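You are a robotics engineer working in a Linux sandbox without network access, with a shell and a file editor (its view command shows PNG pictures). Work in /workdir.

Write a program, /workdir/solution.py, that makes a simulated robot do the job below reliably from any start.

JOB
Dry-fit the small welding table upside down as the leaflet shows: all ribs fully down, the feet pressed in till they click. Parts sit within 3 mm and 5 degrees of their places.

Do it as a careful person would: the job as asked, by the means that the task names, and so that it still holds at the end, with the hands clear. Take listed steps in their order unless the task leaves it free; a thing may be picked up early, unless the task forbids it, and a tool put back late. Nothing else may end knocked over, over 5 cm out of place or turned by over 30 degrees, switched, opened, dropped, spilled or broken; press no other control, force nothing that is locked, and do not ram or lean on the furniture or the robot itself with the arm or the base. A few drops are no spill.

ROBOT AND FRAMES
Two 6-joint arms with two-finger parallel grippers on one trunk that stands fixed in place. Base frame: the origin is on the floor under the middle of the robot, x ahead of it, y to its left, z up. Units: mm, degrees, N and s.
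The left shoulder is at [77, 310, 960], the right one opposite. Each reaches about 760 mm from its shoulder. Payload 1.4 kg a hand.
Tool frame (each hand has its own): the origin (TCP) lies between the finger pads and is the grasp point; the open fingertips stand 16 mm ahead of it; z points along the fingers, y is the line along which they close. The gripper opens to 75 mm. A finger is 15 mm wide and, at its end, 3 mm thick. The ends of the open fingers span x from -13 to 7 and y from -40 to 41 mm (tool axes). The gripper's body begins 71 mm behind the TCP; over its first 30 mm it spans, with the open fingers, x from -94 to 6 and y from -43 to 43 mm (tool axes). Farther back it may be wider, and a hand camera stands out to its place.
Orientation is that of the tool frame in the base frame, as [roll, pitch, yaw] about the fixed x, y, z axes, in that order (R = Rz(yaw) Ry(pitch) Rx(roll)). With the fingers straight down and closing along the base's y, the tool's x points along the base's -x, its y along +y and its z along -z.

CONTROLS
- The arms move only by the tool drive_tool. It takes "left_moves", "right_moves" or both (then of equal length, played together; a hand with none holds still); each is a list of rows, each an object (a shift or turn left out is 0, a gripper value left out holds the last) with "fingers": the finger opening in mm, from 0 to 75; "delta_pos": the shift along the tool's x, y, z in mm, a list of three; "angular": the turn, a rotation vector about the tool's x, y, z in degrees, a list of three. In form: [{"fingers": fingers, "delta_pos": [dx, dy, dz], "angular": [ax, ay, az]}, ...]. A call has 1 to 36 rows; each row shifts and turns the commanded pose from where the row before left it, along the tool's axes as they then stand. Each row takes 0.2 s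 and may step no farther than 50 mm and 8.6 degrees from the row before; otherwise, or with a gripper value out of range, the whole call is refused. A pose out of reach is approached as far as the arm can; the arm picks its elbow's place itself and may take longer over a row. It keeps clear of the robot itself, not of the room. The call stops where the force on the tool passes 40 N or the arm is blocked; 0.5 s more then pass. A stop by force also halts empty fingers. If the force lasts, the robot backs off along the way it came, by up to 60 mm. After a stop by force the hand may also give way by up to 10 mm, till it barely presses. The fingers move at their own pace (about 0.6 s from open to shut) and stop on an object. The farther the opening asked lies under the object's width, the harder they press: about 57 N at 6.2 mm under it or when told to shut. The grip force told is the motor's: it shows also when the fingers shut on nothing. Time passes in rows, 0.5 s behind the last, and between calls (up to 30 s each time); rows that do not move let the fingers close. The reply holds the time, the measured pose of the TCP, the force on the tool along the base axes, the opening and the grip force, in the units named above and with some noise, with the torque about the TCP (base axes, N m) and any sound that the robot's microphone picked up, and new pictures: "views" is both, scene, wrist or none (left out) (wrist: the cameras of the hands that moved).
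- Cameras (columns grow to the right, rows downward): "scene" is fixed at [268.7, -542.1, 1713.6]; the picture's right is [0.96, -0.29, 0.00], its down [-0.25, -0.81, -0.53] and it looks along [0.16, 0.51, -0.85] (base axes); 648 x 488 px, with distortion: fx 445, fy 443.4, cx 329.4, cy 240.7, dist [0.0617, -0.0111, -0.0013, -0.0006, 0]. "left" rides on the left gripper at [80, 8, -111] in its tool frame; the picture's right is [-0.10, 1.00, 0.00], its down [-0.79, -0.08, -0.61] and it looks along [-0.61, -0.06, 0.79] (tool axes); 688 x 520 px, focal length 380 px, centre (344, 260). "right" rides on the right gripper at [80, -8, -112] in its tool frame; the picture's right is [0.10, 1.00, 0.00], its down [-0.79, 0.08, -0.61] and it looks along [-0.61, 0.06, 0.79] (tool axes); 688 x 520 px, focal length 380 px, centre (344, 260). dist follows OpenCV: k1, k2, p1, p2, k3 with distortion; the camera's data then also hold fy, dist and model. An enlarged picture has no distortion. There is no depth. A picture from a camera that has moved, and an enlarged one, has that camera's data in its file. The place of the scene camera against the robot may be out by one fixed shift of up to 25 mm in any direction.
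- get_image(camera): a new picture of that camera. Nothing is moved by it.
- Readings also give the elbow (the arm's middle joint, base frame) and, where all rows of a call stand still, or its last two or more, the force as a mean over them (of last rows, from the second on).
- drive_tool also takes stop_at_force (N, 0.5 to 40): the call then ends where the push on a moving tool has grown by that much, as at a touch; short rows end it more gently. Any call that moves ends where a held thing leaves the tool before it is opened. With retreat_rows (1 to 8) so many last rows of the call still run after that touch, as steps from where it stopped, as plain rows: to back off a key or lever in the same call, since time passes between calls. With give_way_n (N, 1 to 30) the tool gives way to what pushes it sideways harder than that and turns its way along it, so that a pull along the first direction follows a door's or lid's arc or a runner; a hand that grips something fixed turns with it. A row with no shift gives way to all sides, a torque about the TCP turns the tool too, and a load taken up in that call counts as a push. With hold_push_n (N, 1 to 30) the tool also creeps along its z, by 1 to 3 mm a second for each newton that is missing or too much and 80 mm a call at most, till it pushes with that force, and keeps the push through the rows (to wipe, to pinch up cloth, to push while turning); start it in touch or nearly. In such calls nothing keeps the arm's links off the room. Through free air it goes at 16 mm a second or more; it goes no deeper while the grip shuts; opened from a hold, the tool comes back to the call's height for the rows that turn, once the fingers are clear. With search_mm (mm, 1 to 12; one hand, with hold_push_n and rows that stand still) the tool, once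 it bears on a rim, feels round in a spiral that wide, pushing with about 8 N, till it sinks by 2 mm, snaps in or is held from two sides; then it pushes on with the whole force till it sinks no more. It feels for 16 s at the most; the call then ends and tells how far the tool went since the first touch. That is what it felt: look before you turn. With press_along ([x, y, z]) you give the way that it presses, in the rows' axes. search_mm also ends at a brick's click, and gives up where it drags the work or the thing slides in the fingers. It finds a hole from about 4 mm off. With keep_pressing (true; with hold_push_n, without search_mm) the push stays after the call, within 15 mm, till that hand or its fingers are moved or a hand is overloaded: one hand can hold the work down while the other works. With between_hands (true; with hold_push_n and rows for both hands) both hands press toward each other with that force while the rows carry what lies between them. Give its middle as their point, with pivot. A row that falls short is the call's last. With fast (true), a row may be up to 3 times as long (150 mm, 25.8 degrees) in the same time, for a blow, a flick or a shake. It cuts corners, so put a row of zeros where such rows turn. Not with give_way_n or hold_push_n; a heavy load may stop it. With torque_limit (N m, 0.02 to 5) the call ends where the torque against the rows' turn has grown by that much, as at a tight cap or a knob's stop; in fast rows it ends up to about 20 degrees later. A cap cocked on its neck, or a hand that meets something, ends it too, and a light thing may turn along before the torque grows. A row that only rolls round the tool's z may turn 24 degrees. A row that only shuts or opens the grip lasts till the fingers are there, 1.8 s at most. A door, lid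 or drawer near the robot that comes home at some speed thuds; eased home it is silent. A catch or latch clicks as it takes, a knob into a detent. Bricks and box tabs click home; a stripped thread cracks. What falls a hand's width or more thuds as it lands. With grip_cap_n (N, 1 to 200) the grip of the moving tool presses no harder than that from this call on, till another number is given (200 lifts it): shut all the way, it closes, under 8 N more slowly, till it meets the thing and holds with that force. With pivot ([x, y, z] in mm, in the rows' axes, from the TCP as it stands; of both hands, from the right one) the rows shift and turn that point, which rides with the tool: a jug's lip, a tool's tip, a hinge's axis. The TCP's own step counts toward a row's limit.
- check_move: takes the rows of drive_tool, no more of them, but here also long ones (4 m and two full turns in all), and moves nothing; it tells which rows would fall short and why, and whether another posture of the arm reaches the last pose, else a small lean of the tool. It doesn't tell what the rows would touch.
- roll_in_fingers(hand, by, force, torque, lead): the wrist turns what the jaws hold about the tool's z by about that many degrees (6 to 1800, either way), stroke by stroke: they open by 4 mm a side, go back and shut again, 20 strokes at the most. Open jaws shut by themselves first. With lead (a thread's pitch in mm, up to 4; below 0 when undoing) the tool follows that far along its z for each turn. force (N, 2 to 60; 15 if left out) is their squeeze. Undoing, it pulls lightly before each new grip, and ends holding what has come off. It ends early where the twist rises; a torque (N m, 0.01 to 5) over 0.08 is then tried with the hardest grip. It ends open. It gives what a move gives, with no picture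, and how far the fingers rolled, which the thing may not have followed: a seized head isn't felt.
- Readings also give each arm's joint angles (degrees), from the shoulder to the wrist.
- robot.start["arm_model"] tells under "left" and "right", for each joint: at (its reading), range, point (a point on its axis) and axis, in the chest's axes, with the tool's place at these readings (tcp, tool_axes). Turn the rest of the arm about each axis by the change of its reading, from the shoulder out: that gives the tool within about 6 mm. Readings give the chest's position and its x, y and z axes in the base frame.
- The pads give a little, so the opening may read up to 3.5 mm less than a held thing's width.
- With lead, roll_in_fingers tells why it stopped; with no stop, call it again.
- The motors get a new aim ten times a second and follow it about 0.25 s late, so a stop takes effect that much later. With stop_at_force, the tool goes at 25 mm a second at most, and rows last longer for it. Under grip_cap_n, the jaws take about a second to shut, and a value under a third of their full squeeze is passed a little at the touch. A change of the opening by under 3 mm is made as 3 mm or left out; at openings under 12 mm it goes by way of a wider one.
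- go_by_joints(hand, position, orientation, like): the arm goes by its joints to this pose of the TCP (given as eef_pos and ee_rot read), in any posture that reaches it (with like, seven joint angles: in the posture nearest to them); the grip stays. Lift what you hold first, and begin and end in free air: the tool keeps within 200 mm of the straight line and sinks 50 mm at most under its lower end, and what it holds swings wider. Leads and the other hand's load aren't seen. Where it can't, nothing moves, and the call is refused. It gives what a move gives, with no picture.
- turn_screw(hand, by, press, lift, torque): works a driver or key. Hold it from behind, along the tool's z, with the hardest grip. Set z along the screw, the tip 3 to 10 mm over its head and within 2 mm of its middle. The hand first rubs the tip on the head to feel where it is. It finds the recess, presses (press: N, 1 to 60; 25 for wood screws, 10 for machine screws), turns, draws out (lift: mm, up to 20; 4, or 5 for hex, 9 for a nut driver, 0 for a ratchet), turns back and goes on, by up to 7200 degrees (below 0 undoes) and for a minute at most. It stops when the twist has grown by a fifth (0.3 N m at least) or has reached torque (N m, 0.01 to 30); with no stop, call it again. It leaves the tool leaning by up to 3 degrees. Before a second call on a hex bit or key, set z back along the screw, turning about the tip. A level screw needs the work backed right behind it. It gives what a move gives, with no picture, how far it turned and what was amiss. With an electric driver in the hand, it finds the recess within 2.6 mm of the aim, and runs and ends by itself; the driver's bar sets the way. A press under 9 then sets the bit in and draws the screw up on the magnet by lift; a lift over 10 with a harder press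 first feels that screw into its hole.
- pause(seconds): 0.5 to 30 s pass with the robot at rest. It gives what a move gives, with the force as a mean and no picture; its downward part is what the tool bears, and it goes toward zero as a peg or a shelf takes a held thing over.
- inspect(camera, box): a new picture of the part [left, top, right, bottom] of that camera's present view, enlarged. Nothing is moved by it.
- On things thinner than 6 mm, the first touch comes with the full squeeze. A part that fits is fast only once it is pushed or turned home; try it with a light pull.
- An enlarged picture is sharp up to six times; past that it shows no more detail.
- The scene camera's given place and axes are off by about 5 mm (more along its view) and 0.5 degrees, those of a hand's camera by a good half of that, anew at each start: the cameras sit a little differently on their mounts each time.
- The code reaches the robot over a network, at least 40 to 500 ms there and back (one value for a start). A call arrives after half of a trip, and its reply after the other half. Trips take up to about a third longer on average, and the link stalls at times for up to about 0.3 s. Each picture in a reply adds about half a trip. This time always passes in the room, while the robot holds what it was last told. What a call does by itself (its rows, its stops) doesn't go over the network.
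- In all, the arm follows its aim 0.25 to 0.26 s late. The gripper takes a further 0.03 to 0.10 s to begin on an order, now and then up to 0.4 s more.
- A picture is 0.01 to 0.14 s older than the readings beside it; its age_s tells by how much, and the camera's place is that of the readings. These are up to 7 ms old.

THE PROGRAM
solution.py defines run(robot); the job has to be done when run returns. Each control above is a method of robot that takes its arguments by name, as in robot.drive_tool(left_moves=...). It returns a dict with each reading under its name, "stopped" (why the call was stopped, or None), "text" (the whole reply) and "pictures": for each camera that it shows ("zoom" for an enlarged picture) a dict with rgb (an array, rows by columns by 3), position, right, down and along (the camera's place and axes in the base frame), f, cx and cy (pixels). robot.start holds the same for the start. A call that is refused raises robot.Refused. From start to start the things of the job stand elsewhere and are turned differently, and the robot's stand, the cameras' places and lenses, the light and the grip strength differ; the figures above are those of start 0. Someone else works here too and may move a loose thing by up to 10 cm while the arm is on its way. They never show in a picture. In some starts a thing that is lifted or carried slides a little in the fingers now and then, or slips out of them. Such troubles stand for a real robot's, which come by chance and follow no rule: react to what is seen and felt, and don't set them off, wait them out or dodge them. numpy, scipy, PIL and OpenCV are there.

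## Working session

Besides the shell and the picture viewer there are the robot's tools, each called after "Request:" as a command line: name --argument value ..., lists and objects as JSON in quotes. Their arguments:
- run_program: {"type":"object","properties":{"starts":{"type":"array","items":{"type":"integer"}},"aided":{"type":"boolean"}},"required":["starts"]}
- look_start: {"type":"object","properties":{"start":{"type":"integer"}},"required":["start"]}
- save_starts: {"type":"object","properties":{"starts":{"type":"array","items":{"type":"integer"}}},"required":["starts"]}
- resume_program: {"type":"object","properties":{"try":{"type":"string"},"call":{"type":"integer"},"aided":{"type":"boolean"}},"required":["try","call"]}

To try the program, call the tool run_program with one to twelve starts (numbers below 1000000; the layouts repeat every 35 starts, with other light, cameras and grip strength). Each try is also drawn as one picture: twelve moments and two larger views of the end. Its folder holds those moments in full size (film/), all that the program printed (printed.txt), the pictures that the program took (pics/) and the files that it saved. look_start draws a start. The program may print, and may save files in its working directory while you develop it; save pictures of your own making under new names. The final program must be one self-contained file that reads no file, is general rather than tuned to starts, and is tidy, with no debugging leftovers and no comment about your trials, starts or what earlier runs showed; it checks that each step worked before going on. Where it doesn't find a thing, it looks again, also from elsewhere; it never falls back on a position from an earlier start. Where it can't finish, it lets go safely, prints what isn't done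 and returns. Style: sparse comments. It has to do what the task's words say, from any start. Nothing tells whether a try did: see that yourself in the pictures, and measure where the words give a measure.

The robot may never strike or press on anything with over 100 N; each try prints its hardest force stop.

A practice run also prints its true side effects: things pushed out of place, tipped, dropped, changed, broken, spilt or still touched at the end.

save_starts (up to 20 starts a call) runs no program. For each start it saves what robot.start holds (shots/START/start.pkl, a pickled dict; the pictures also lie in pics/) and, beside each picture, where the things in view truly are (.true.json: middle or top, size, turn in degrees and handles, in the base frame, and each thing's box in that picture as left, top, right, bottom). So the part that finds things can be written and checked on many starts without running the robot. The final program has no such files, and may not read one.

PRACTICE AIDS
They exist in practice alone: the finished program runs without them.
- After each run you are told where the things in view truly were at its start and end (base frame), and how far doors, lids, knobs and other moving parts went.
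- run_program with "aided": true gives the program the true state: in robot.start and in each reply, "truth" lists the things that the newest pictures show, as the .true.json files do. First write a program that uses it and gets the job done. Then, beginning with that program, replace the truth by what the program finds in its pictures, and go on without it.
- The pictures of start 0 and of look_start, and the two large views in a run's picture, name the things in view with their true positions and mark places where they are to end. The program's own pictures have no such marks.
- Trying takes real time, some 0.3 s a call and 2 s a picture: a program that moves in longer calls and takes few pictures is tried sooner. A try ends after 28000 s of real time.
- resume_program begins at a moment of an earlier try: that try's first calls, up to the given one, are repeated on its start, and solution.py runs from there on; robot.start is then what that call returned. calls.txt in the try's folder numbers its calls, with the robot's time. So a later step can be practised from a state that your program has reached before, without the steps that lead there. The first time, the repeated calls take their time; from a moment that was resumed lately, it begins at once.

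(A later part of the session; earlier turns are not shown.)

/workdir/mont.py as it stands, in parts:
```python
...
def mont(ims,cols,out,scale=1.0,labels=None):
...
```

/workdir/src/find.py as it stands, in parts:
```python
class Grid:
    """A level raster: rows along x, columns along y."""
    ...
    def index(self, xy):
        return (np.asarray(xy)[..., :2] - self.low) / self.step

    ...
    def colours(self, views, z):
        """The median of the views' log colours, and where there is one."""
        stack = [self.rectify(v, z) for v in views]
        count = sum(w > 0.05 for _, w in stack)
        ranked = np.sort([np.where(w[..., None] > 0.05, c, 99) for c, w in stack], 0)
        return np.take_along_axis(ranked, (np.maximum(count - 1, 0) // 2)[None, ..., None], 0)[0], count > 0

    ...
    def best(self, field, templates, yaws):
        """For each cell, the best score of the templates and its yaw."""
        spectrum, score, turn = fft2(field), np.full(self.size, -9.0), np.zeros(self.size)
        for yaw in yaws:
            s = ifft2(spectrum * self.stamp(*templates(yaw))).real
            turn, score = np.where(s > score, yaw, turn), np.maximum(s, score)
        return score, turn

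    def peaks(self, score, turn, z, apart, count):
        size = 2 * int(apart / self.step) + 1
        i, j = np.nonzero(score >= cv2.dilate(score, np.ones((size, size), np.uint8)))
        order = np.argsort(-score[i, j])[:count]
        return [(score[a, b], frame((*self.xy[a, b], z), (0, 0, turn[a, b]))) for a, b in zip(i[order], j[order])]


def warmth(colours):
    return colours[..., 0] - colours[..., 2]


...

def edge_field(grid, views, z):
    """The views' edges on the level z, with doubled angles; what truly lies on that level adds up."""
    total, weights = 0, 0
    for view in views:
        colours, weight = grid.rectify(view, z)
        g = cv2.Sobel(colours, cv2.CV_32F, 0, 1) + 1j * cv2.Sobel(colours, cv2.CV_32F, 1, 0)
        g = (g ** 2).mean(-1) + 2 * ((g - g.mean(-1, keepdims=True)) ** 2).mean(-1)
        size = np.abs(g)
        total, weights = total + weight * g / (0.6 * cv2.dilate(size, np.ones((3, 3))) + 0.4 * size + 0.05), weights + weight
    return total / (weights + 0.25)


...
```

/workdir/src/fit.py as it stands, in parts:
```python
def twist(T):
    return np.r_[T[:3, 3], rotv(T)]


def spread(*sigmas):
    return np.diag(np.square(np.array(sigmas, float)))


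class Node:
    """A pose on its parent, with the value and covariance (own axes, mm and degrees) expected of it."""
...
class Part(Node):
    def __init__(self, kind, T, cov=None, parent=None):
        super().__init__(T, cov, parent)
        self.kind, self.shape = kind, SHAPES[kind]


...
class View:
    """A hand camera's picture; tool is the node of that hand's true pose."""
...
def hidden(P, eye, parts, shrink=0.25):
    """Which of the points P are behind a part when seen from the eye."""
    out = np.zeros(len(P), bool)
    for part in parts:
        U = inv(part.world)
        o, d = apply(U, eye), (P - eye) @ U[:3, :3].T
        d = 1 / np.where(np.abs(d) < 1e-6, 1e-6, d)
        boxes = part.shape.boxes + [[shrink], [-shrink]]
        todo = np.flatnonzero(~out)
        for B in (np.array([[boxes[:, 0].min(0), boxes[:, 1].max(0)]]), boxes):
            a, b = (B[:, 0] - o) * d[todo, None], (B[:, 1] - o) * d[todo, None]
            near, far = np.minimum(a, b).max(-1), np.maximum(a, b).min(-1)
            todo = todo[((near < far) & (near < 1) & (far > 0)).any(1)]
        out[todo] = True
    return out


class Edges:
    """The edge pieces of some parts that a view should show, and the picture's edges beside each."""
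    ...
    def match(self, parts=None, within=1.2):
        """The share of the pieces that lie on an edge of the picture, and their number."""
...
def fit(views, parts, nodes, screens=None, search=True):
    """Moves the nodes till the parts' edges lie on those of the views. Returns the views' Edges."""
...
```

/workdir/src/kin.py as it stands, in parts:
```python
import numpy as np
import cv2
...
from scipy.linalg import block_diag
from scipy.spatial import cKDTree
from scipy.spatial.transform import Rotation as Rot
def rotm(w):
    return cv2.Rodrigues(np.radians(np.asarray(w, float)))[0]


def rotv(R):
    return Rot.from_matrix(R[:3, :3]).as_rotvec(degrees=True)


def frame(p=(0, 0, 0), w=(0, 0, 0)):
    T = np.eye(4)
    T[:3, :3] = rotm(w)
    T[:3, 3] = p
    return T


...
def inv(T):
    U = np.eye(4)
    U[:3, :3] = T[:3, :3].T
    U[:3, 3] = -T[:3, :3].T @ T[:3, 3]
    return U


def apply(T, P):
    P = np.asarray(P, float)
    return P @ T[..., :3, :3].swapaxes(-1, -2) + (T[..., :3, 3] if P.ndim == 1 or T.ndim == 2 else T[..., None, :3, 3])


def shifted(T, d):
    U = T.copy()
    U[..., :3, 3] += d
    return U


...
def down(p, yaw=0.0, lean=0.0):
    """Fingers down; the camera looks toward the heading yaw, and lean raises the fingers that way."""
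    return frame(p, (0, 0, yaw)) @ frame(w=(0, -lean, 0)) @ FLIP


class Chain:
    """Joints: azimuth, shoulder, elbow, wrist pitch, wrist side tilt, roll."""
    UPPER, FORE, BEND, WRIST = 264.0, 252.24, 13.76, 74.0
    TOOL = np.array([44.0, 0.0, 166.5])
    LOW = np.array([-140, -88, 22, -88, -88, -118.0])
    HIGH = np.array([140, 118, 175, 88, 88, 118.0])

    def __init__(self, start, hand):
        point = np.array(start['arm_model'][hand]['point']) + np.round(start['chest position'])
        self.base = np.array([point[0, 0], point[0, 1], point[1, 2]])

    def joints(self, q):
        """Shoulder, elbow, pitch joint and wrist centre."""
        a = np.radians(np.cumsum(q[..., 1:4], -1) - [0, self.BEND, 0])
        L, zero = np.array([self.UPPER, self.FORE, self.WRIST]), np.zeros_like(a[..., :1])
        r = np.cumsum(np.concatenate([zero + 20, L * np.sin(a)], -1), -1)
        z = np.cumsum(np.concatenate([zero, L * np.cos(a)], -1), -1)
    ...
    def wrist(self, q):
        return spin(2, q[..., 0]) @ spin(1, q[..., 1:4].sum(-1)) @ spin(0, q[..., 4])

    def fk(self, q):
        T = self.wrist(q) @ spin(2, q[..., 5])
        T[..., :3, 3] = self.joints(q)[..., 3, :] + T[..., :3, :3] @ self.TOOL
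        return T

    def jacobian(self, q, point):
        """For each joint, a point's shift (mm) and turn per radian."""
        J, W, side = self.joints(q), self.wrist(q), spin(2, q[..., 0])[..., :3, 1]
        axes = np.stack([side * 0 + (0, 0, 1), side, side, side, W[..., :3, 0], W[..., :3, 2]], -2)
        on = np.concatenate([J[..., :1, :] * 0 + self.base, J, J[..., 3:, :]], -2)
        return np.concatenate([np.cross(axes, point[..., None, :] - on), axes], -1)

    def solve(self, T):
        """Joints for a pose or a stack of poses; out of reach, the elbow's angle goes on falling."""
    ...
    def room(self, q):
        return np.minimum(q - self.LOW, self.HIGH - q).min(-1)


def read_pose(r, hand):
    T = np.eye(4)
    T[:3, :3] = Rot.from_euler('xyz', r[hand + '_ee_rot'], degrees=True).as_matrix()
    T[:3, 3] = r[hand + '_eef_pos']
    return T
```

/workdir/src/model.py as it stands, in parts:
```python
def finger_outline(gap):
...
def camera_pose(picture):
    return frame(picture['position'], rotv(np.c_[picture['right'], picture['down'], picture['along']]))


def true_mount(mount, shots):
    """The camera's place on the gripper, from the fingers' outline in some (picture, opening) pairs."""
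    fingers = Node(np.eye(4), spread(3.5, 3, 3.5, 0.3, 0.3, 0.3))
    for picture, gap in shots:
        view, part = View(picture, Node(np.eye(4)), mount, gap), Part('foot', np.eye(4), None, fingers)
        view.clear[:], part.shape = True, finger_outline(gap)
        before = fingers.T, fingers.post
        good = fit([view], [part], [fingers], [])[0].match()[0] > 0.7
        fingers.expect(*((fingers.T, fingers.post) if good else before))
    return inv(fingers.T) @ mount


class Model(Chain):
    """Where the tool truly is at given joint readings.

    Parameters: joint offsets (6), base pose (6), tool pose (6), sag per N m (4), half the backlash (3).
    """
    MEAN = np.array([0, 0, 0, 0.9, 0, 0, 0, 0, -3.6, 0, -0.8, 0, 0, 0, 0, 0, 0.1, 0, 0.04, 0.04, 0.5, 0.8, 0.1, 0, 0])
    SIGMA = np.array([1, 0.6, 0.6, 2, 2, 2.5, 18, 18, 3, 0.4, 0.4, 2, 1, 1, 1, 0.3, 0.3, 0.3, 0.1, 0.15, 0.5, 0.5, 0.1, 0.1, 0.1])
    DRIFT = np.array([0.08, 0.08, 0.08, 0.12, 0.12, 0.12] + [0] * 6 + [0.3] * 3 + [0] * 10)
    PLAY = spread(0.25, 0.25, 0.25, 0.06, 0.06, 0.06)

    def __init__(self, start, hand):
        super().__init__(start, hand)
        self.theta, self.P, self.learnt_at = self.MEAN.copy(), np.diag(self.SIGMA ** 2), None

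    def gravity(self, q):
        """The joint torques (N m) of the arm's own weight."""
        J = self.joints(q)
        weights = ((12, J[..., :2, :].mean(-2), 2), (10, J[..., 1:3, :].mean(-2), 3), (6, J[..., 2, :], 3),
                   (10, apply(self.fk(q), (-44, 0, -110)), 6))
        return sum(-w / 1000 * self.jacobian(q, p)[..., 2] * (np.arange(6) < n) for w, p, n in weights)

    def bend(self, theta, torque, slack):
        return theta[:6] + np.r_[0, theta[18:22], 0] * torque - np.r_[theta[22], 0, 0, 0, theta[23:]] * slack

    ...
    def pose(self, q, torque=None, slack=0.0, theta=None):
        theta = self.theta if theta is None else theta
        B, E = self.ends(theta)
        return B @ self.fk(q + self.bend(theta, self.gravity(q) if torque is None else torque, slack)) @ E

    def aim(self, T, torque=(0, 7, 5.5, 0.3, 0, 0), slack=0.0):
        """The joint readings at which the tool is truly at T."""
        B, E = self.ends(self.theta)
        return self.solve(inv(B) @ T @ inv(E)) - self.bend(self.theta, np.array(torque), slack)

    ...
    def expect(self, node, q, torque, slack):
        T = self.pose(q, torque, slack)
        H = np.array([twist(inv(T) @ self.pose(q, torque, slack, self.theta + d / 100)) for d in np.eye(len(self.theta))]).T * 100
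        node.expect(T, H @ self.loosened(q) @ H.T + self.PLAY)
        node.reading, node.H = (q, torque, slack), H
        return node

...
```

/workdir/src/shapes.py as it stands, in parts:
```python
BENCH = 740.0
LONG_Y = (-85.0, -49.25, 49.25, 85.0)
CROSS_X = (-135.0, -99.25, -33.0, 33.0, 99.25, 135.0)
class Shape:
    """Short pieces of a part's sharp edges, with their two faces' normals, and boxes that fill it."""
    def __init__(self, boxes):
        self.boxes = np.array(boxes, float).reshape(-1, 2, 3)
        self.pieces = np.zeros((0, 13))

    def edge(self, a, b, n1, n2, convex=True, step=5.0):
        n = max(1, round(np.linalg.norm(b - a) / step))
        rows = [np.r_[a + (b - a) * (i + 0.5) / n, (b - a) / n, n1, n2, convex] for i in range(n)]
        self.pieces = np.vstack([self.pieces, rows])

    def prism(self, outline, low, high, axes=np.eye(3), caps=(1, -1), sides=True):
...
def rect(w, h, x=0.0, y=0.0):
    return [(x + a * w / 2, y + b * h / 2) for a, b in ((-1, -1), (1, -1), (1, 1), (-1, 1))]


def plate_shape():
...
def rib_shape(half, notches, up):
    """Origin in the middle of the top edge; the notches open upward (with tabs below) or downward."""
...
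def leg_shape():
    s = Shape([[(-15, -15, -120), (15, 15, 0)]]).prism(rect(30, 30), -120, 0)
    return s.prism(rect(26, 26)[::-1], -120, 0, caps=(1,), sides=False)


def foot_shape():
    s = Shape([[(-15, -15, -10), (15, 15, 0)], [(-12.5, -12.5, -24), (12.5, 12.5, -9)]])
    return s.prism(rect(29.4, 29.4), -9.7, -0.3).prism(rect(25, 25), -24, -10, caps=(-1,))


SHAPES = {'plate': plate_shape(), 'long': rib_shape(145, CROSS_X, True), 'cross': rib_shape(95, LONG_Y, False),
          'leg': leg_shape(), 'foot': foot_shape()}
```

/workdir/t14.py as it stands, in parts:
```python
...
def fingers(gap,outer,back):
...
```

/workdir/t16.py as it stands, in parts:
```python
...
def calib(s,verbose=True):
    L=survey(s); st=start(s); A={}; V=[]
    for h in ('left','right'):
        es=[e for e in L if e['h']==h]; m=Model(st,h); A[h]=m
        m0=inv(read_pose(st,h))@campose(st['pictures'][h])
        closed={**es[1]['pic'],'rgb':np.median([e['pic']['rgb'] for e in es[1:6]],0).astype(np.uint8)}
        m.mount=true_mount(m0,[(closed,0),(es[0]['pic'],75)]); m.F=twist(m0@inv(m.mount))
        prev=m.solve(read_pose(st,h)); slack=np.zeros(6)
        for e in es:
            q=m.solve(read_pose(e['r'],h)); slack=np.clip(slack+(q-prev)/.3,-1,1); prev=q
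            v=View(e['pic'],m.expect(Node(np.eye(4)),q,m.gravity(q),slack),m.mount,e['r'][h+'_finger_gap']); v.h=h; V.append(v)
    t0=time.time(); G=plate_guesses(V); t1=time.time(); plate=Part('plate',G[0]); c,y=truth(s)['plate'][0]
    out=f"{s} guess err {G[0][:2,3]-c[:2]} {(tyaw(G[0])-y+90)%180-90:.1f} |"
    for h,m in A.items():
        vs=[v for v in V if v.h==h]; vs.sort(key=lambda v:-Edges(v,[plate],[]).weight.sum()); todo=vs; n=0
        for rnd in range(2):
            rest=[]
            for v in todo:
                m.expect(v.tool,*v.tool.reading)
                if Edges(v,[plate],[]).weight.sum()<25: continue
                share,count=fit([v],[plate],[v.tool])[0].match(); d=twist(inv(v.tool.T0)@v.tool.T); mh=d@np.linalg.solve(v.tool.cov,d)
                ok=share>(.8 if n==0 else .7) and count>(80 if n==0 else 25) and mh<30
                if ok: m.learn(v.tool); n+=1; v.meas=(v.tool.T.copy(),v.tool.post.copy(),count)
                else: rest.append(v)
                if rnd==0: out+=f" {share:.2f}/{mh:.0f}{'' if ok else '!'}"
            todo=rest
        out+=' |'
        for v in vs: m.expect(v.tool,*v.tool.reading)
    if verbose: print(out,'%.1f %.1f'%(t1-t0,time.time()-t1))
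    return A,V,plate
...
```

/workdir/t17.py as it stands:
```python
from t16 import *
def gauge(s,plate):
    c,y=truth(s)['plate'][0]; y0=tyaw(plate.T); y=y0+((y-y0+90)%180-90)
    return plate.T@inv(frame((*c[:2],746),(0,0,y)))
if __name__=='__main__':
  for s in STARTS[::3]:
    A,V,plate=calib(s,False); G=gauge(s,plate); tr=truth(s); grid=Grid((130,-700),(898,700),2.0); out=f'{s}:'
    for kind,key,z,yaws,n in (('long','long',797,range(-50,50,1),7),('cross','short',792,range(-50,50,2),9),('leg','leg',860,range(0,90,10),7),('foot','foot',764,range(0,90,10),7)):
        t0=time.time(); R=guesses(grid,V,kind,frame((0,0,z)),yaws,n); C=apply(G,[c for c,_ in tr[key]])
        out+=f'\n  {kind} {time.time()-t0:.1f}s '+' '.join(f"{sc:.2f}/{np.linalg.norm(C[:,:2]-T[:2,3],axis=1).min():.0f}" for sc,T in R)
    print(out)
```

```bash
cd /workdir; python3 - <<'E'
s=open('src/model.py').read()
a=s.index("    MEAN = np.array"); b=s.index("    DRIFT =")
s=s[:a]+'''    MEAN = np.array([0, 0.2, -0.15, 0.6, 0, 0, 0, 0, -2.6, 0, -0.8, 0, -0.7, 0, -0.5, 0, 0, 0, 0.03, 0.11, 0.54, 1.4, 0.13, 0.1, 0.05])
    SIGMA = np.array([1.2, 0.3, 0.3, 2, 2, 2.5, 20, 16, 1.5, 0.25, 0.3, 2, 0.6, 0.6, 0.8, 0.2, 0.2, 0.2, 0.03, 0.06, 0.25, 0.3, 0.04, 0.04, 0.04])
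'''+s[b:]
open('src/model.py','w').write(s)

s=open('src/shapes.py').read()
s=s.replace('''        self.pieces = np.zeros((0, 13))
''','''        self.hull = np.array([self.boxes[:, 0].min(0), self.boxes[:, 1].max(0)])
        self.pieces = np.zeros((0, 13))
''')
a=s.index("SHAPES = {")
s=s[:a]+'''def rack_shape(bar, half):
    return Shape([[(-bar - 11, -half, 0), (bar + 11, half, 8)]] + [[(x - 10, -half, 0), (x + 10, half, 26)] for x in (-bar, bar)])


SHAPES = {'plate': plate_shape(), 'long': rib_shape(145, CROSS_X, True), 'cross': rib_shape(95, LONG_Y, False),
          'leg': leg_shape(), 'foot': foot_shape(), 'long rack': rack_shape(79, 72), 'cross rack': rack_shape(69, 108),
          'leaflet': Shape([[(0, -210, -150), (297, 210, 0)]]).prism(rect(297, 420, 148.5), -3, 0, caps=(1,), sides=False),
          'stand': Shape([[(-200, -435, 600), (166, 435, 862)]])}
'''
open('src/shapes.py','w').write(s)

s=open('src/fit.py').read()
s=s.replace('''    def __init__(self, kind, T, cov=None, parent=None):
        super().__init__(T, cov, parent)
        self.kind, self.shape = kind, SHAPES[kind]
''','''    def __init__(self, kind, T, cov=None, parent=None, shape=None):
        super().__init__(T, cov, parent)
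        self.kind, self.shape = kind, shape or SHAPES[kind]
''')
s=s.replace("for B in (np.array([[boxes[:, 0].min(0), boxes[:, 1].max(0)]]), boxes):","for B in (part.shape.hull[None], boxes):")
open('src/fit.py','w').write(s)
s=open('src/model.py').read()
s=s.replace('''        view, part = View(picture, Node(np.eye(4)), mount, gap), Part('foot', np.eye(4), None, fingers)
        view.clear[:], part.shape = True, finger_outline(gap)
''','''        view, part = View(picture, Node(np.eye(4)), mount, gap), Part('fingers', np.eye(4), None, fingers, finger_outline(gap))
        view.clear[:] = True
''')
open('src/model.py','w').write(s)

s=open('src/find.py').read()
a=s.index("def warmth"); b=s.index("def edge_field")
s=s[:a]+'''class Mosaic(Grid):
    """The bench from above, as most views agree on it."""

    def __init__(self, views):
        super().__init__((100, -768), (1000, 768), 4.0)
        colours, self.seen = self.colours(views, BENCH + 3)
        self.light = np.minimum(colours[..., 1], 6)
        middle = self.seen & (np.abs(self.xy - (450, 0)) < (200, 500)).all(-1)
        warmth = colours[..., 0] - colours[..., 2]
        steel, wood = np.percentile(warmth[middle], (10, 75))
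        self.grey = np.clip((wood - warmth) / (wood - steel), 0, 1)
        self.usual = np.median(self.light[middle])

    def rectangles(self, field, half, yaws, count):
        P = Grid(-np.array(half) - 22, np.array(half) + 23, self.step).xy.reshape(-1, 2)
        inside = np.all(np.abs(P) < half, 1)
        values = np.where(inside, 1 / inside.sum(), -0.7 / (~inside).sum())
        found = self.best(field * self.seen, lambda yaw: (P @ rotm((0, 0, yaw))[:2, :2].T, values), yaws)
        return [T for _, T in self.peaks(*found, BENCH, 40, count)]

    def plates(self):
        """The plate is an even, grey rectangle on the brown bench."""
        rough = cv2.blur(np.abs(cv2.Laplacian(self.light, cv2.CV_32F)), (5, 5))
        field = self.grey - np.minimum(rough * 2, 0.5) - np.clip(self.light - self.usual - 0.8, 0, 1) - 0.3
        return [shifted(T, (0, 0, 6)) for T in self.rectangles(field, (150, 100), range(0, 180, 3), 4)]

    def leaflet(self):
        """The leaflet is white, and leans back from a straight front edge."""
        white = np.clip(self.light - self.usual - 0.5, 0, 0.4)
        front = np.roll(white, -4, 0) - 2 * np.roll(white, 3, 0)
        T = self.rectangles(front, (5, 210), range(-45, 46, 2), 1)[0]
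        return T @ frame(w=(0, -62, 0))

    def bench(self):
        """How far inside the bench's outline each cell lies, and which cells show bare bench."""
        bare = cv2.morphologyEx((self.seen & (self.grey < 0.4)).astype(np.uint8), cv2.MORPH_OPEN, np.ones((5, 5), np.uint8))
        outlines = cv2.findContours(bare, cv2.RETR_EXTERNAL, cv2.CHAIN_APPROX_SIMPLE)[0]
        largest = max(map(cv2.contourArea, outlines))
        hull = cv2.convexHull(np.vstack([c for c in outlines if cv2.contourArea(c) > 0.2 * largest]))
        top = cv2.fillConvexPoly(np.zeros_like(bare), hull, 1)
        inside, outside = (cv2.distanceTransform(m, cv2.DIST_L2, 5) for m in (top, 1 - top))
        return (inside - outside) * self.step, bare > 0


'''+s[b:]
open('src/find.py','w').write(s)
E
cat > src/space.py <<'E'


@lru_cache
def gripper_balls(gap):
    """Balls (x, y, z, radius) that fill the fingers, the gripper's body and the camera, in the tool frame."""
    balls = []
    for z in (14.5, 11, 6.5, 1, -6, -15, -26, -38, -52):
        back = np.interp(-z, (-16, 6, 31, 44, 52), (-5, -17, -42, -70, -94))
        r = np.interp(-z, (-16, 16, 58), (3, 7, 24)) / 2
        balls += [(x, side * (gap / 2 + r), z, r) for x in np.linspace(back + r, 8 - r, 3 + (z < 0) + (z < -30)) for side in (-1, 1)]
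    balls += [(x, y, -80, 20) for x in (-75, -44, -12) for y in (-28, 0, 28)]
    balls += [(x, 0, -110, 13) for x in (0, 20, 40, 60)]
    return np.array(balls + [(-44, 0, -120, 34), (-44, 0, -166, 36), (88, 0, -111, 22)])


def hull_balls(shape):
    """Small balls along the edges of a shape's bounding box."""
    low, high = shape.hull + [[2.5], [-2.5]]
    P = np.stack(np.meshgrid(*[np.linspace(a, b, 1 + int(np.ceil((b - a) / 11))) for a, b in zip(low, high)]), -1).reshape(-1, 3)
    P = P[(np.isclose(P, low) | np.isclose(P, high)).sum(1) >= 2]
    return np.c_[P, np.full(len(P), 2.5)]


def arm_balls(arm, q, T, gap, held=None):
    """Centres and radii for the arm at the readings q, its tool being at T; held is (shape, pose in the hand)."""
    balls = gripper_balls(round(gap))
    if held:
        extra = hull_balls(held[0])
        balls = np.vstack([balls, np.c_[apply(held[1], extra[:, :3]), extra[:, 3]]])
    J = apply(arm.ends(arm.theta)[0], arm.joints(q))
    upper, fore = np.linspace(0, 1, 4)[:-1, None], np.linspace(0, 1, 6)[:, None]
    links = [J[..., :1, :] * (1 - upper) + J[..., 1:2, :] * upper, J[..., 1:2, :] * (1 - fore) + J[..., 2:3, :] * fore,
             J[..., 3:, :] - 66 * arm.wrist(q)[..., None, :3, 0]]
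    return np.concatenate([apply(T, balls[:, :3]), *links], -2), np.r_[balls[:, 3], [55] * 4, [44] * 6]


class Space:
    """What an arm has to keep clear of: the bench, parts as boxes, and the other arm as balls."""
    FAR = 40.0

    def __init__(self, parts, balls=None):
        self.boxes = [(inv(p.world @ frame(p.shape.hull.mean(0))), np.ptp(p.shape.hull, axis=0) / 2) for p in parts]
        self.balls = balls

    def clearance(self, P, r, floor=BENCH):
        """The least distance of each pose's balls, up to FAR."""
        P = P.astype(np.float32)
        least = np.minimum((P[..., 2] - r).min(-1) - floor, self.FAR)
        low, high = (P - r[:, None]).min(-2), (P + r[:, None]).max(-2)
        for U, half in self.boxes:
            centre, reach = inv(U)[:3, 3], np.abs(U[:3, :3]).T @ half + self.FAR
            near = np.flatnonzero(((low < centre + reach) & (high > centre - reach)).all(-1))
            if len(near):
                d = np.abs(apply(U.astype(np.float32), P[near])) - half
                d = np.sqrt((np.maximum(d, 0) ** 2).sum(-1)) + np.minimum(d.max(-1), 0)
                least[near] = np.minimum(least[near], (d - r).min(-1))
        if self.balls is not None:
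            C, radii = self.balls
            for i in np.flatnonzero(((low < C.max(0) + 100) & (high > C.min(0) - 100)).all(-1)):
                least[i] = min(least[i], (cdist(P[i], C) - r[:, None] - radii).min() - 6)
        return least


def route(arm, space, goal, gap, held, stand):
    """A way from the arm's present joints to the goal's, as small steps with their clearance."""
    def clearance(q):
        P, r = arm_balls(arm, q, arm.pose(q, arm.USUAL), gap, held)
        return np.minimum(space.clearance(P, r), stand.clearance(P[:, :-10], r[:-10]))

    def steps(a, b):
        return np.linspace(a, b, 2 + int(np.linalg.norm((b - a) * arm.LEVER) / 12))

    ends = np.array([arm.q, goal])
    least = min(clearance(ends).min() - 1.5, 7)
    poses, rng = [], np.random.default_rng(0)
    for T in arm.pose(ends, arm.USUAL):
        home = np.r_[arm.base[:2] - T[:2, 3], 0] / np.linalg.norm(arm.base[:2] - T[:2, 3])
        poses += [shifted(T, home * back + (0, 0, up)) for up in (30, 70, 120, 180) for back in (0, 40, 100, 180)]
        poses += [T @ frame((0, 0, -back)) for back in (40, 100)]
    for _ in range(40):
        az = rng.uniform(ends[:, 0].min() - 25, ends[:, 0].max() + 25)
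        at = arm.base + rotm((0, 0, az)) @ (rng.uniform(200, 420), 0, rng.uniform(-30, 110))
        poses.append(down(at, az + rng.uniform(-70, 70), rng.uniform(0, 45)))
    vias = arm.aim(np.array(poses))
    vias = vias[arm.room(vias) > 3]
    nodes = np.vstack([ends, vias[clearance(vias) > least]])
    cost = cdist(nodes * arm.LEVER, nodes * arm.LEVER) + 40
    known = {}
    for _ in range(400):
        total, before = dijkstra(cost, indices=0, return_predecessors=True)
        if total[1] > 1e6:
            break
        way = [1]
        while way[0]:
            way.insert(0, before[way[0]])
        legs = list(zip(way, way[1:]))
        if all(leg in known for leg in legs):
            return np.vstack([steps(nodes[a], nodes[b]) for a, b in legs]), np.concatenate([known[leg] for leg in legs])
        for a, b in set(legs) - set(known):
            c = known[a, b] = clearance(steps(nodes[a], nodes[b]))
            known[b, a] = c[::-1]
            extra = 12 * (np.maximum(30 - c, 0) ** 2).sum() / 60 if c.min() > least else 1e7
            cost[a, b] = cost[b, a] = cost[a, b] + extra
    return None
E
sed -i 's/^import numpy as np/from functools import lru_cache\n\nimport numpy as np/; s/^from scipy.spatial import cKDTree/from scipy.sparse.csgraph import dijkstra\nfrom scipy.spatial import cKDTree\nfrom scipy.spatial.distance import cdist/' src/kin.py
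python3 - <<'E'
s=open('/workdir/src/model.py').read()
s=s.replace("def aim(self, T, torque=(0, 7, 5.5, 0.3, 0, 0), slack=0.0):","def aim(self, T, torque=USUAL, slack=0.0):").replace("self.bend(self.theta, np.array(torque), slack)","self.bend(self.theta, torque, slack)")
s=s.replace("0.06, 0.06, 0.06)\n","0.06, 0.06, 0.06)\n    USUAL = np.array([0, 8, 5.5, 0.3, 0, 0])\n")
open('/workdir/src/model.py','w').write(s)
s=open('/workdir/src/kin.py').read()
s=s.replace("88, 88, 118.0])\n\n","88, 88, 118.0])\n    LEVER = np.array([7.5, 7.5, 6, 4, 3.6, 2.2])\n\n")
open('/workdir/src/kin.py','w').write(s)
E
cat > src/arm.py <<'E'


class Trouble(Exception):
    pass


class Lost(Trouble):
    """The held part has left the fingers."""


class Arm(Model):
    STIFFNESS = np.array([75, 75, 75, 10, 10, 10.0])
    FRICTION = np.array([0.3, 0.8, 0.6, 0.5, 0.4, 0.4])

    def __init__(self, robot, hand):
        super().__init__(robot.start, hand)
        self.robot, self.hand, self.side = robot, hand, 1 if hand == 'left' else -1
        self.mount = inv(read_pose(robot.start, hand)) @ camera_pose(robot.start['pictures'][hand])
        self.tool, self.held, self.load = Node(np.eye(4)), None, 0.0
        self.q, self.slack, self.effort, self.trim = self.solve(read_pose(robot.start, hand)), *np.zeros((3, 6))
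        self.read(robot.start)
        self.sync()

    def read(self, reply):
        q = self.solve(read_pose(reply, self.hand))
        self.slack, self.q = np.clip(self.slack + (q - self.q) / 0.3, -1, 1), q
        self.gap, self.force, self.text = reply[self.hand + '_finger_gap'], np.array(reply[self.hand + '_ft_force']), reply['text']
        self.expect(self.tool, q, self.gravity(q) - self.effort, self.slack)

    def sync(self):
        """Sets the commanded pose to the measured one, after a call that did not run to its end."""
        self.sent = np.clip(self.q + self.spring(self.carrying(self.q)), self.LOW + 1, self.HIGH - 1)
        for lift in (0, 4, 12):
            T = shifted(self.fk(self.sent), (0, 0, lift))
            try:
                reply = self.robot.go_by_joints(hand=self.hand, position=T[:3, 3].tolist(),
                                                orientation=Rot.from_matrix(T[:3, :3]).as_euler('xyz', degrees=True).tolist())
            except self.robot.Refused:
                continue
            self.sent = self.solve(T)
            break
        else:
            self.sent, reply = self.q, self.robot.pause(seconds=0.5)
        self.effort = self.carrying(self.q)
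        self.read(reply)

    def exerting(self, q, point, force):
        """The joint torques (N m) that exert a force at a point of the tool frame."""
        J = self.jacobian(q, apply(self.fk(q), point))[..., :3]
        return (J * np.asarray(force, float)[..., None, :]).sum(-1) / 1000

    def carrying(self, q):
        middle = apply(self.held.T, self.held.shape.hull.mean(0)) if self.held else np.zeros(3)
        return self.exerting(q, middle, (0, 0, self.load))

    def spring(self, effort):
        return np.degrees(effort / self.STIFFNESS)

    def joints_for(self, T, extra=0.0):
        q = self.aim(T)
        return self.aim(T, self.gravity(q) - self.carrying(q) - extra, self.slack)

    def play(self, qs, extra=0.0, fingers=None, nudge=0.0):
        """Takes the arm through joint readings, one a row. The soft joints get a lead for the load and the extra torques."""
        qs = np.atleast_2d(qs)
        efforts = self.carrying(qs) + extra
        rows = []
        for q in np.clip(qs + self.spring(efforts) + self.trim + nudge, self.LOW + 0.5, self.HIGH - 0.5):
            D = inv(self.fk(self.sent)) @ self.fk(q)
            count = 1 + int(max(np.linalg.norm(D[:3, 3]) / 42, np.linalg.norm(rotv(D)) / 7.5))
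            poses = self.fk(np.linspace(self.sent, q, count + 1))
            rows += [{'delta_pos': D[:3, 3].tolist(), 'angular': rotv(D).tolist()} for D in np.linalg.inv(poses[:-1]) @ poses[1:]]
            self.sent = q
        if fingers is not None:
            rows[0]['fingers'] = fingers
        self.effort, self.wanted = efforts[-1], qs[-1]
        for i in range(0, len(rows), 36):
            reply = self.robot.drive_tool(**{self.hand + '_moves': rows[i:i + 36]})
            if reply['stopped']:
                break
        self.read(reply)
        if self.held and self.gap < 0.8:
            part, self.held, self.load = self.held, None, 0.0
            self.sync()
            raise Lost(part)
        if reply['stopped']:
            self.sync()
        return not reply['stopped']

    def glide(self, qs, extra=0.0, fingers=None, settle=False):
        """Plays a path with a lead for the joints' friction, or ends it in a fading shake that takes the friction out."""
        heading = np.diff(np.vstack([self.q, qs]), axis=0)
        nudge = 0.8 * self.FRICTION * np.tanh(heading * self.LEVER / (0.05 * np.linalg.norm(heading * self.LEVER, axis=1, keepdims=True) + 0.1))
        if settle:
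            shake = np.r_[np.linspace(1.6, 0.5, 10) * (-1) ** np.arange(10), 0]
            qs, nudge = np.vstack([qs, np.tile(qs[-1], (11, 1))]), np.vstack([nudge, shake[:, None] * self.FRICTION])
        return self.play(qs, extra, fingers, nudge)

    def line(self, T, step=6.0, **options):
        """Moves the tool straight to its true pose T."""
        start = self.tool.T
        w = rotv(inv(start) @ T)
        count = 1 + int(max(np.linalg.norm(T[:3, 3] - start[:3, 3]), 3 * np.linalg.norm(w)) / step)
        poses = [shifted(start @ frame(w=w * k), (T[:3, 3] - start[:3, 3]) * k) for k in np.linspace(0, 1, count + 1)[1:]]
        return self.glide(self.joints_for(np.array(poses)), **options)

    def travel(self, qs, clearance, fingers=None, settle=False):
        """Follows a planned way, slowly at its ends and where it is narrow."""
        along = np.r_[0, np.cumsum(np.linalg.norm(np.diff(qs, axis=0) * self.LEVER, axis=1))]
        limit = np.clip(clearance * 1.3, 8, 34 if self.held else 46)
        limit[[0, -1]] = 6
        pace = np.sqrt((limit ** 2 + 16 * np.abs(along[:, None] - along)).min(1))
        rows = np.r_[0, np.cumsum(np.diff(along) * 2 / (pace[1:] + pace[:-1]))]
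        at = np.linspace(0, rows[-1], 2 + int(rows[-1]))[1:]
        return self.glide(np.array([np.interp(at, rows, q) for q in qs.T]).T, fingers=fingers, settle=settle)

    def hold_still(self, T, point=(0, 0, 0), within=0.9):
        """Brings a point of the tool frame to rest where the pose T has it."""
        for _ in range(5):
            self.line(T, settle=True)
            self.trim = np.clip(self.trim - 0.45 * (self.q - self.wanted), -2.5, 2.5)
            if np.linalg.norm((apply(self.tool.T, point) - apply(T, point)) * (1, 1, 0.5)) < within:
                break

    def grip(self, opening):
        for _ in range(2):
            reply = self.robot.drive_tool(**{self.hand + '_moves': [{'fingers': opening}, {}]})
            if not reply['stopped']:
                break
        self.read(reply)

    def picture(self):
        return self.robot.get_image(camera=self.hand)['pictures'][self.hand]

    def view(self, keep=False):
        """A picture tied to the arm's present pose; one to keep gets a copy of that pose."""
        tool = self.expect(Node(np.eye(4)) if keep else self.tool, *self.tool.reading)
        view = View(self.picture(), tool, self.mount, self.gap)
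        view.arm = self
        return view

    def balls(self):
        held = self.held and (self.held.shape, self.held.T)
        return arm_balls(self, self.q, self.tool.T, self.gap, held)
E
cat > t25.py <<'E'
from t17 import *
ims=[]
for s in STARTS:
    A,V,plate=calib(s,False); M=Mosaic(V); lf=Part('leaflet',M.leaflet(),spread(12,25,12,1.5,2,2)); T0=lf.T.copy()
    vs=sorted(V,key=lambda v:-Edges(v,[lf],[]).weight.sum())[:5]; sets=fit(vs,[lf],[lf]+[v.tool for v in vs]); 
    print(s,lf.T[:3,3].round(),twist(inv(T0)@lf.T).round(),np.round([e.match()[0] for e in sets],1))
    d,bare=M.bench(); im=np.dstack([(bare*120+(d>0)*60)]*3).astype(np.uint8); im[(np.abs(d)<4)]=(0,0,255)
    c=M.index(apply(lf.T,[(0,-210,0),(0,210,0)]))[:,::-1].astype(int); cv2.line(im,tuple(c[0]),tuple(c[1]),(0,255,0),2); ims.append(im[::-1,::-1].copy())
mont(ims,7,'v/m.png',.65,STARTS)
E
sed -i 's/G=plate_guesses(V)/G=Mosaic(V).plates()/' t16.py; python3 t25.py
```

```text
0 [719. -23. 744.] [-1. -2. 10. -1.  0. -0.] [1. 1. 1. 1. 1.]
1 [670.  61. 741.] [-2.  4.  7.  0.  2.  0.] [0.9 1.  1.  0.9 1. ]
2 [ 661. -124.  748.] [ 2.  3. 14.  1.  2.  1.] [0.8 1.  0.9 1.  0.9]
3 [640.  75. 740.] [-2.  2.  4. -0.  2.  0.] [0.9 0.9 0.9 0.9 0.9]
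4 [693. -88. 743.] [-1. -3.  8. -0.  2. -1.] [1. 1. 1. 1. 1.]
5 [756.  24. 742.] [-2.  1.  8. -0.  2.  0.] [1.  0.9 1.  0.9 0.9]
6 [808.  13. 747.] [-1.  9. 17. -1.  2.  0.] [1. 1. 1. 1. 1.]
7 [687.   5. 746.] [ 1. -7. 11. -0.  2. -0.] [1.  0.9 0.9 0.9 1. ]
8 [653.  34. 749.] [ 1.  2. 17.  0.  2. -0.] [0.9 1.  1.  1.  1. ]
9 [658. -28. 738.] [-4. -0.  4. -0.  3. -0.] [0.9 1.  0.9 0.9 1. ]
10 [659.  74. 746.] [-1. -4. 14.  0.  3.  0.] [1. 1. 1. 1. 1.]
11 [ 655. -113.  748.] [ 1.  1. 15.  1.  2.  0.] [1. 1. 1. 1. 1.]
12 [747.  -1. 740.] [-4.  3.  8. -1.  1.  1.] [0.8 0.8 1.  1.  1. ]
13 [751. 181. 741.] [-1.  1.  5. -1.  2.  0.] [1.  1.  0.8 1.  1. ]
14 [716. -26. 741.] [-1. -5.  5.  1.  2.  1.] [1.  1.  0.9 1.  1. ]
15 [601.  67. 740.] [-3. -1.  6. -0.  2. -0.] [1.  1.  0.9 0.8 0.9]
17 [683. -35. 745.] [-1.  3. 13. -1.  2.  0.] [0.9 1.  1.  0.9 0.7]
18 [720. -17. 737.] [-4. -6.  2. -0.  3. -0.] [0.9 0.9 1.  1.  0.9]
19 [682. -45. 749.] [ 1. -1. 17. -0.  2.  0.] [0.9 1.  1.  0.9 1. ]
20 [655.  72. 748.] [ 1.  2. 16.  1.  2.  0.] [1. 1. 1. 1. 1.]
21 [694.  55. 747.] [ 0.  6. 15. -0.  2. -1.] [1.  0.9 1.  1.  1. ]
22 [692.  17. 745.] [ 0. -2.  9.  0.  0.  0.] [1. 1. 1. 1. 1.]
23 [694.  36. 746.] [-0. 11. 12.  1.  1.  0.] [1.  0.9 1.  1.  0.9]
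24 [685.   4. 737.] [-4. -0.  1.  2. -1. -1.] [1.  0.9 1.  1.  1. ]
25 [628.  79. 742.] [-2. -1.  8.  0.  2. -0.] [0.6 0.9 1.  0.9 1. ]
26 [663. -48. 740.] [-3.  3.  5.  1.  3.  0.] [0.9 1.  0.9 1.  0.8]
27 [719. -42. 745.] [-0. -1. 10. -1.  2.  0.] [1.  1.  1.  0.9 1. ]
28 [764.  65. 747.] [-1. -8. 17.  0.  2.  0.] [0.9 1.  1.  1.  1. ]
29 [642.  81. 747.] [ 1.  1. 13.  0.  2.  0.] [1. 1. 1. 1. 1.]
30 [684.  38. 745.] [-0. 11. 12.  1.  1.  1.] [1.  1.  1.  1.  0.8]
31 [694. 116. 740.] [-3.  2.  5.  1.  2.  0.] [0.9 1.  0.9 1.  1. ]
32 [ 587. -116.  737.] [-3.  8. -1.  0.  2. -0.] [1.  0.9 0.9 1.  1. ]
33 [669. -39. 742.] [-1.  5.  7. -1.  2. -0.] [0.8 0.9 0.9 0.8 0.9]
34 [607.  43. 744.] [-1. 10. 11.  1.  1.  0.] [1. 1. 1. 1. 1.]
```

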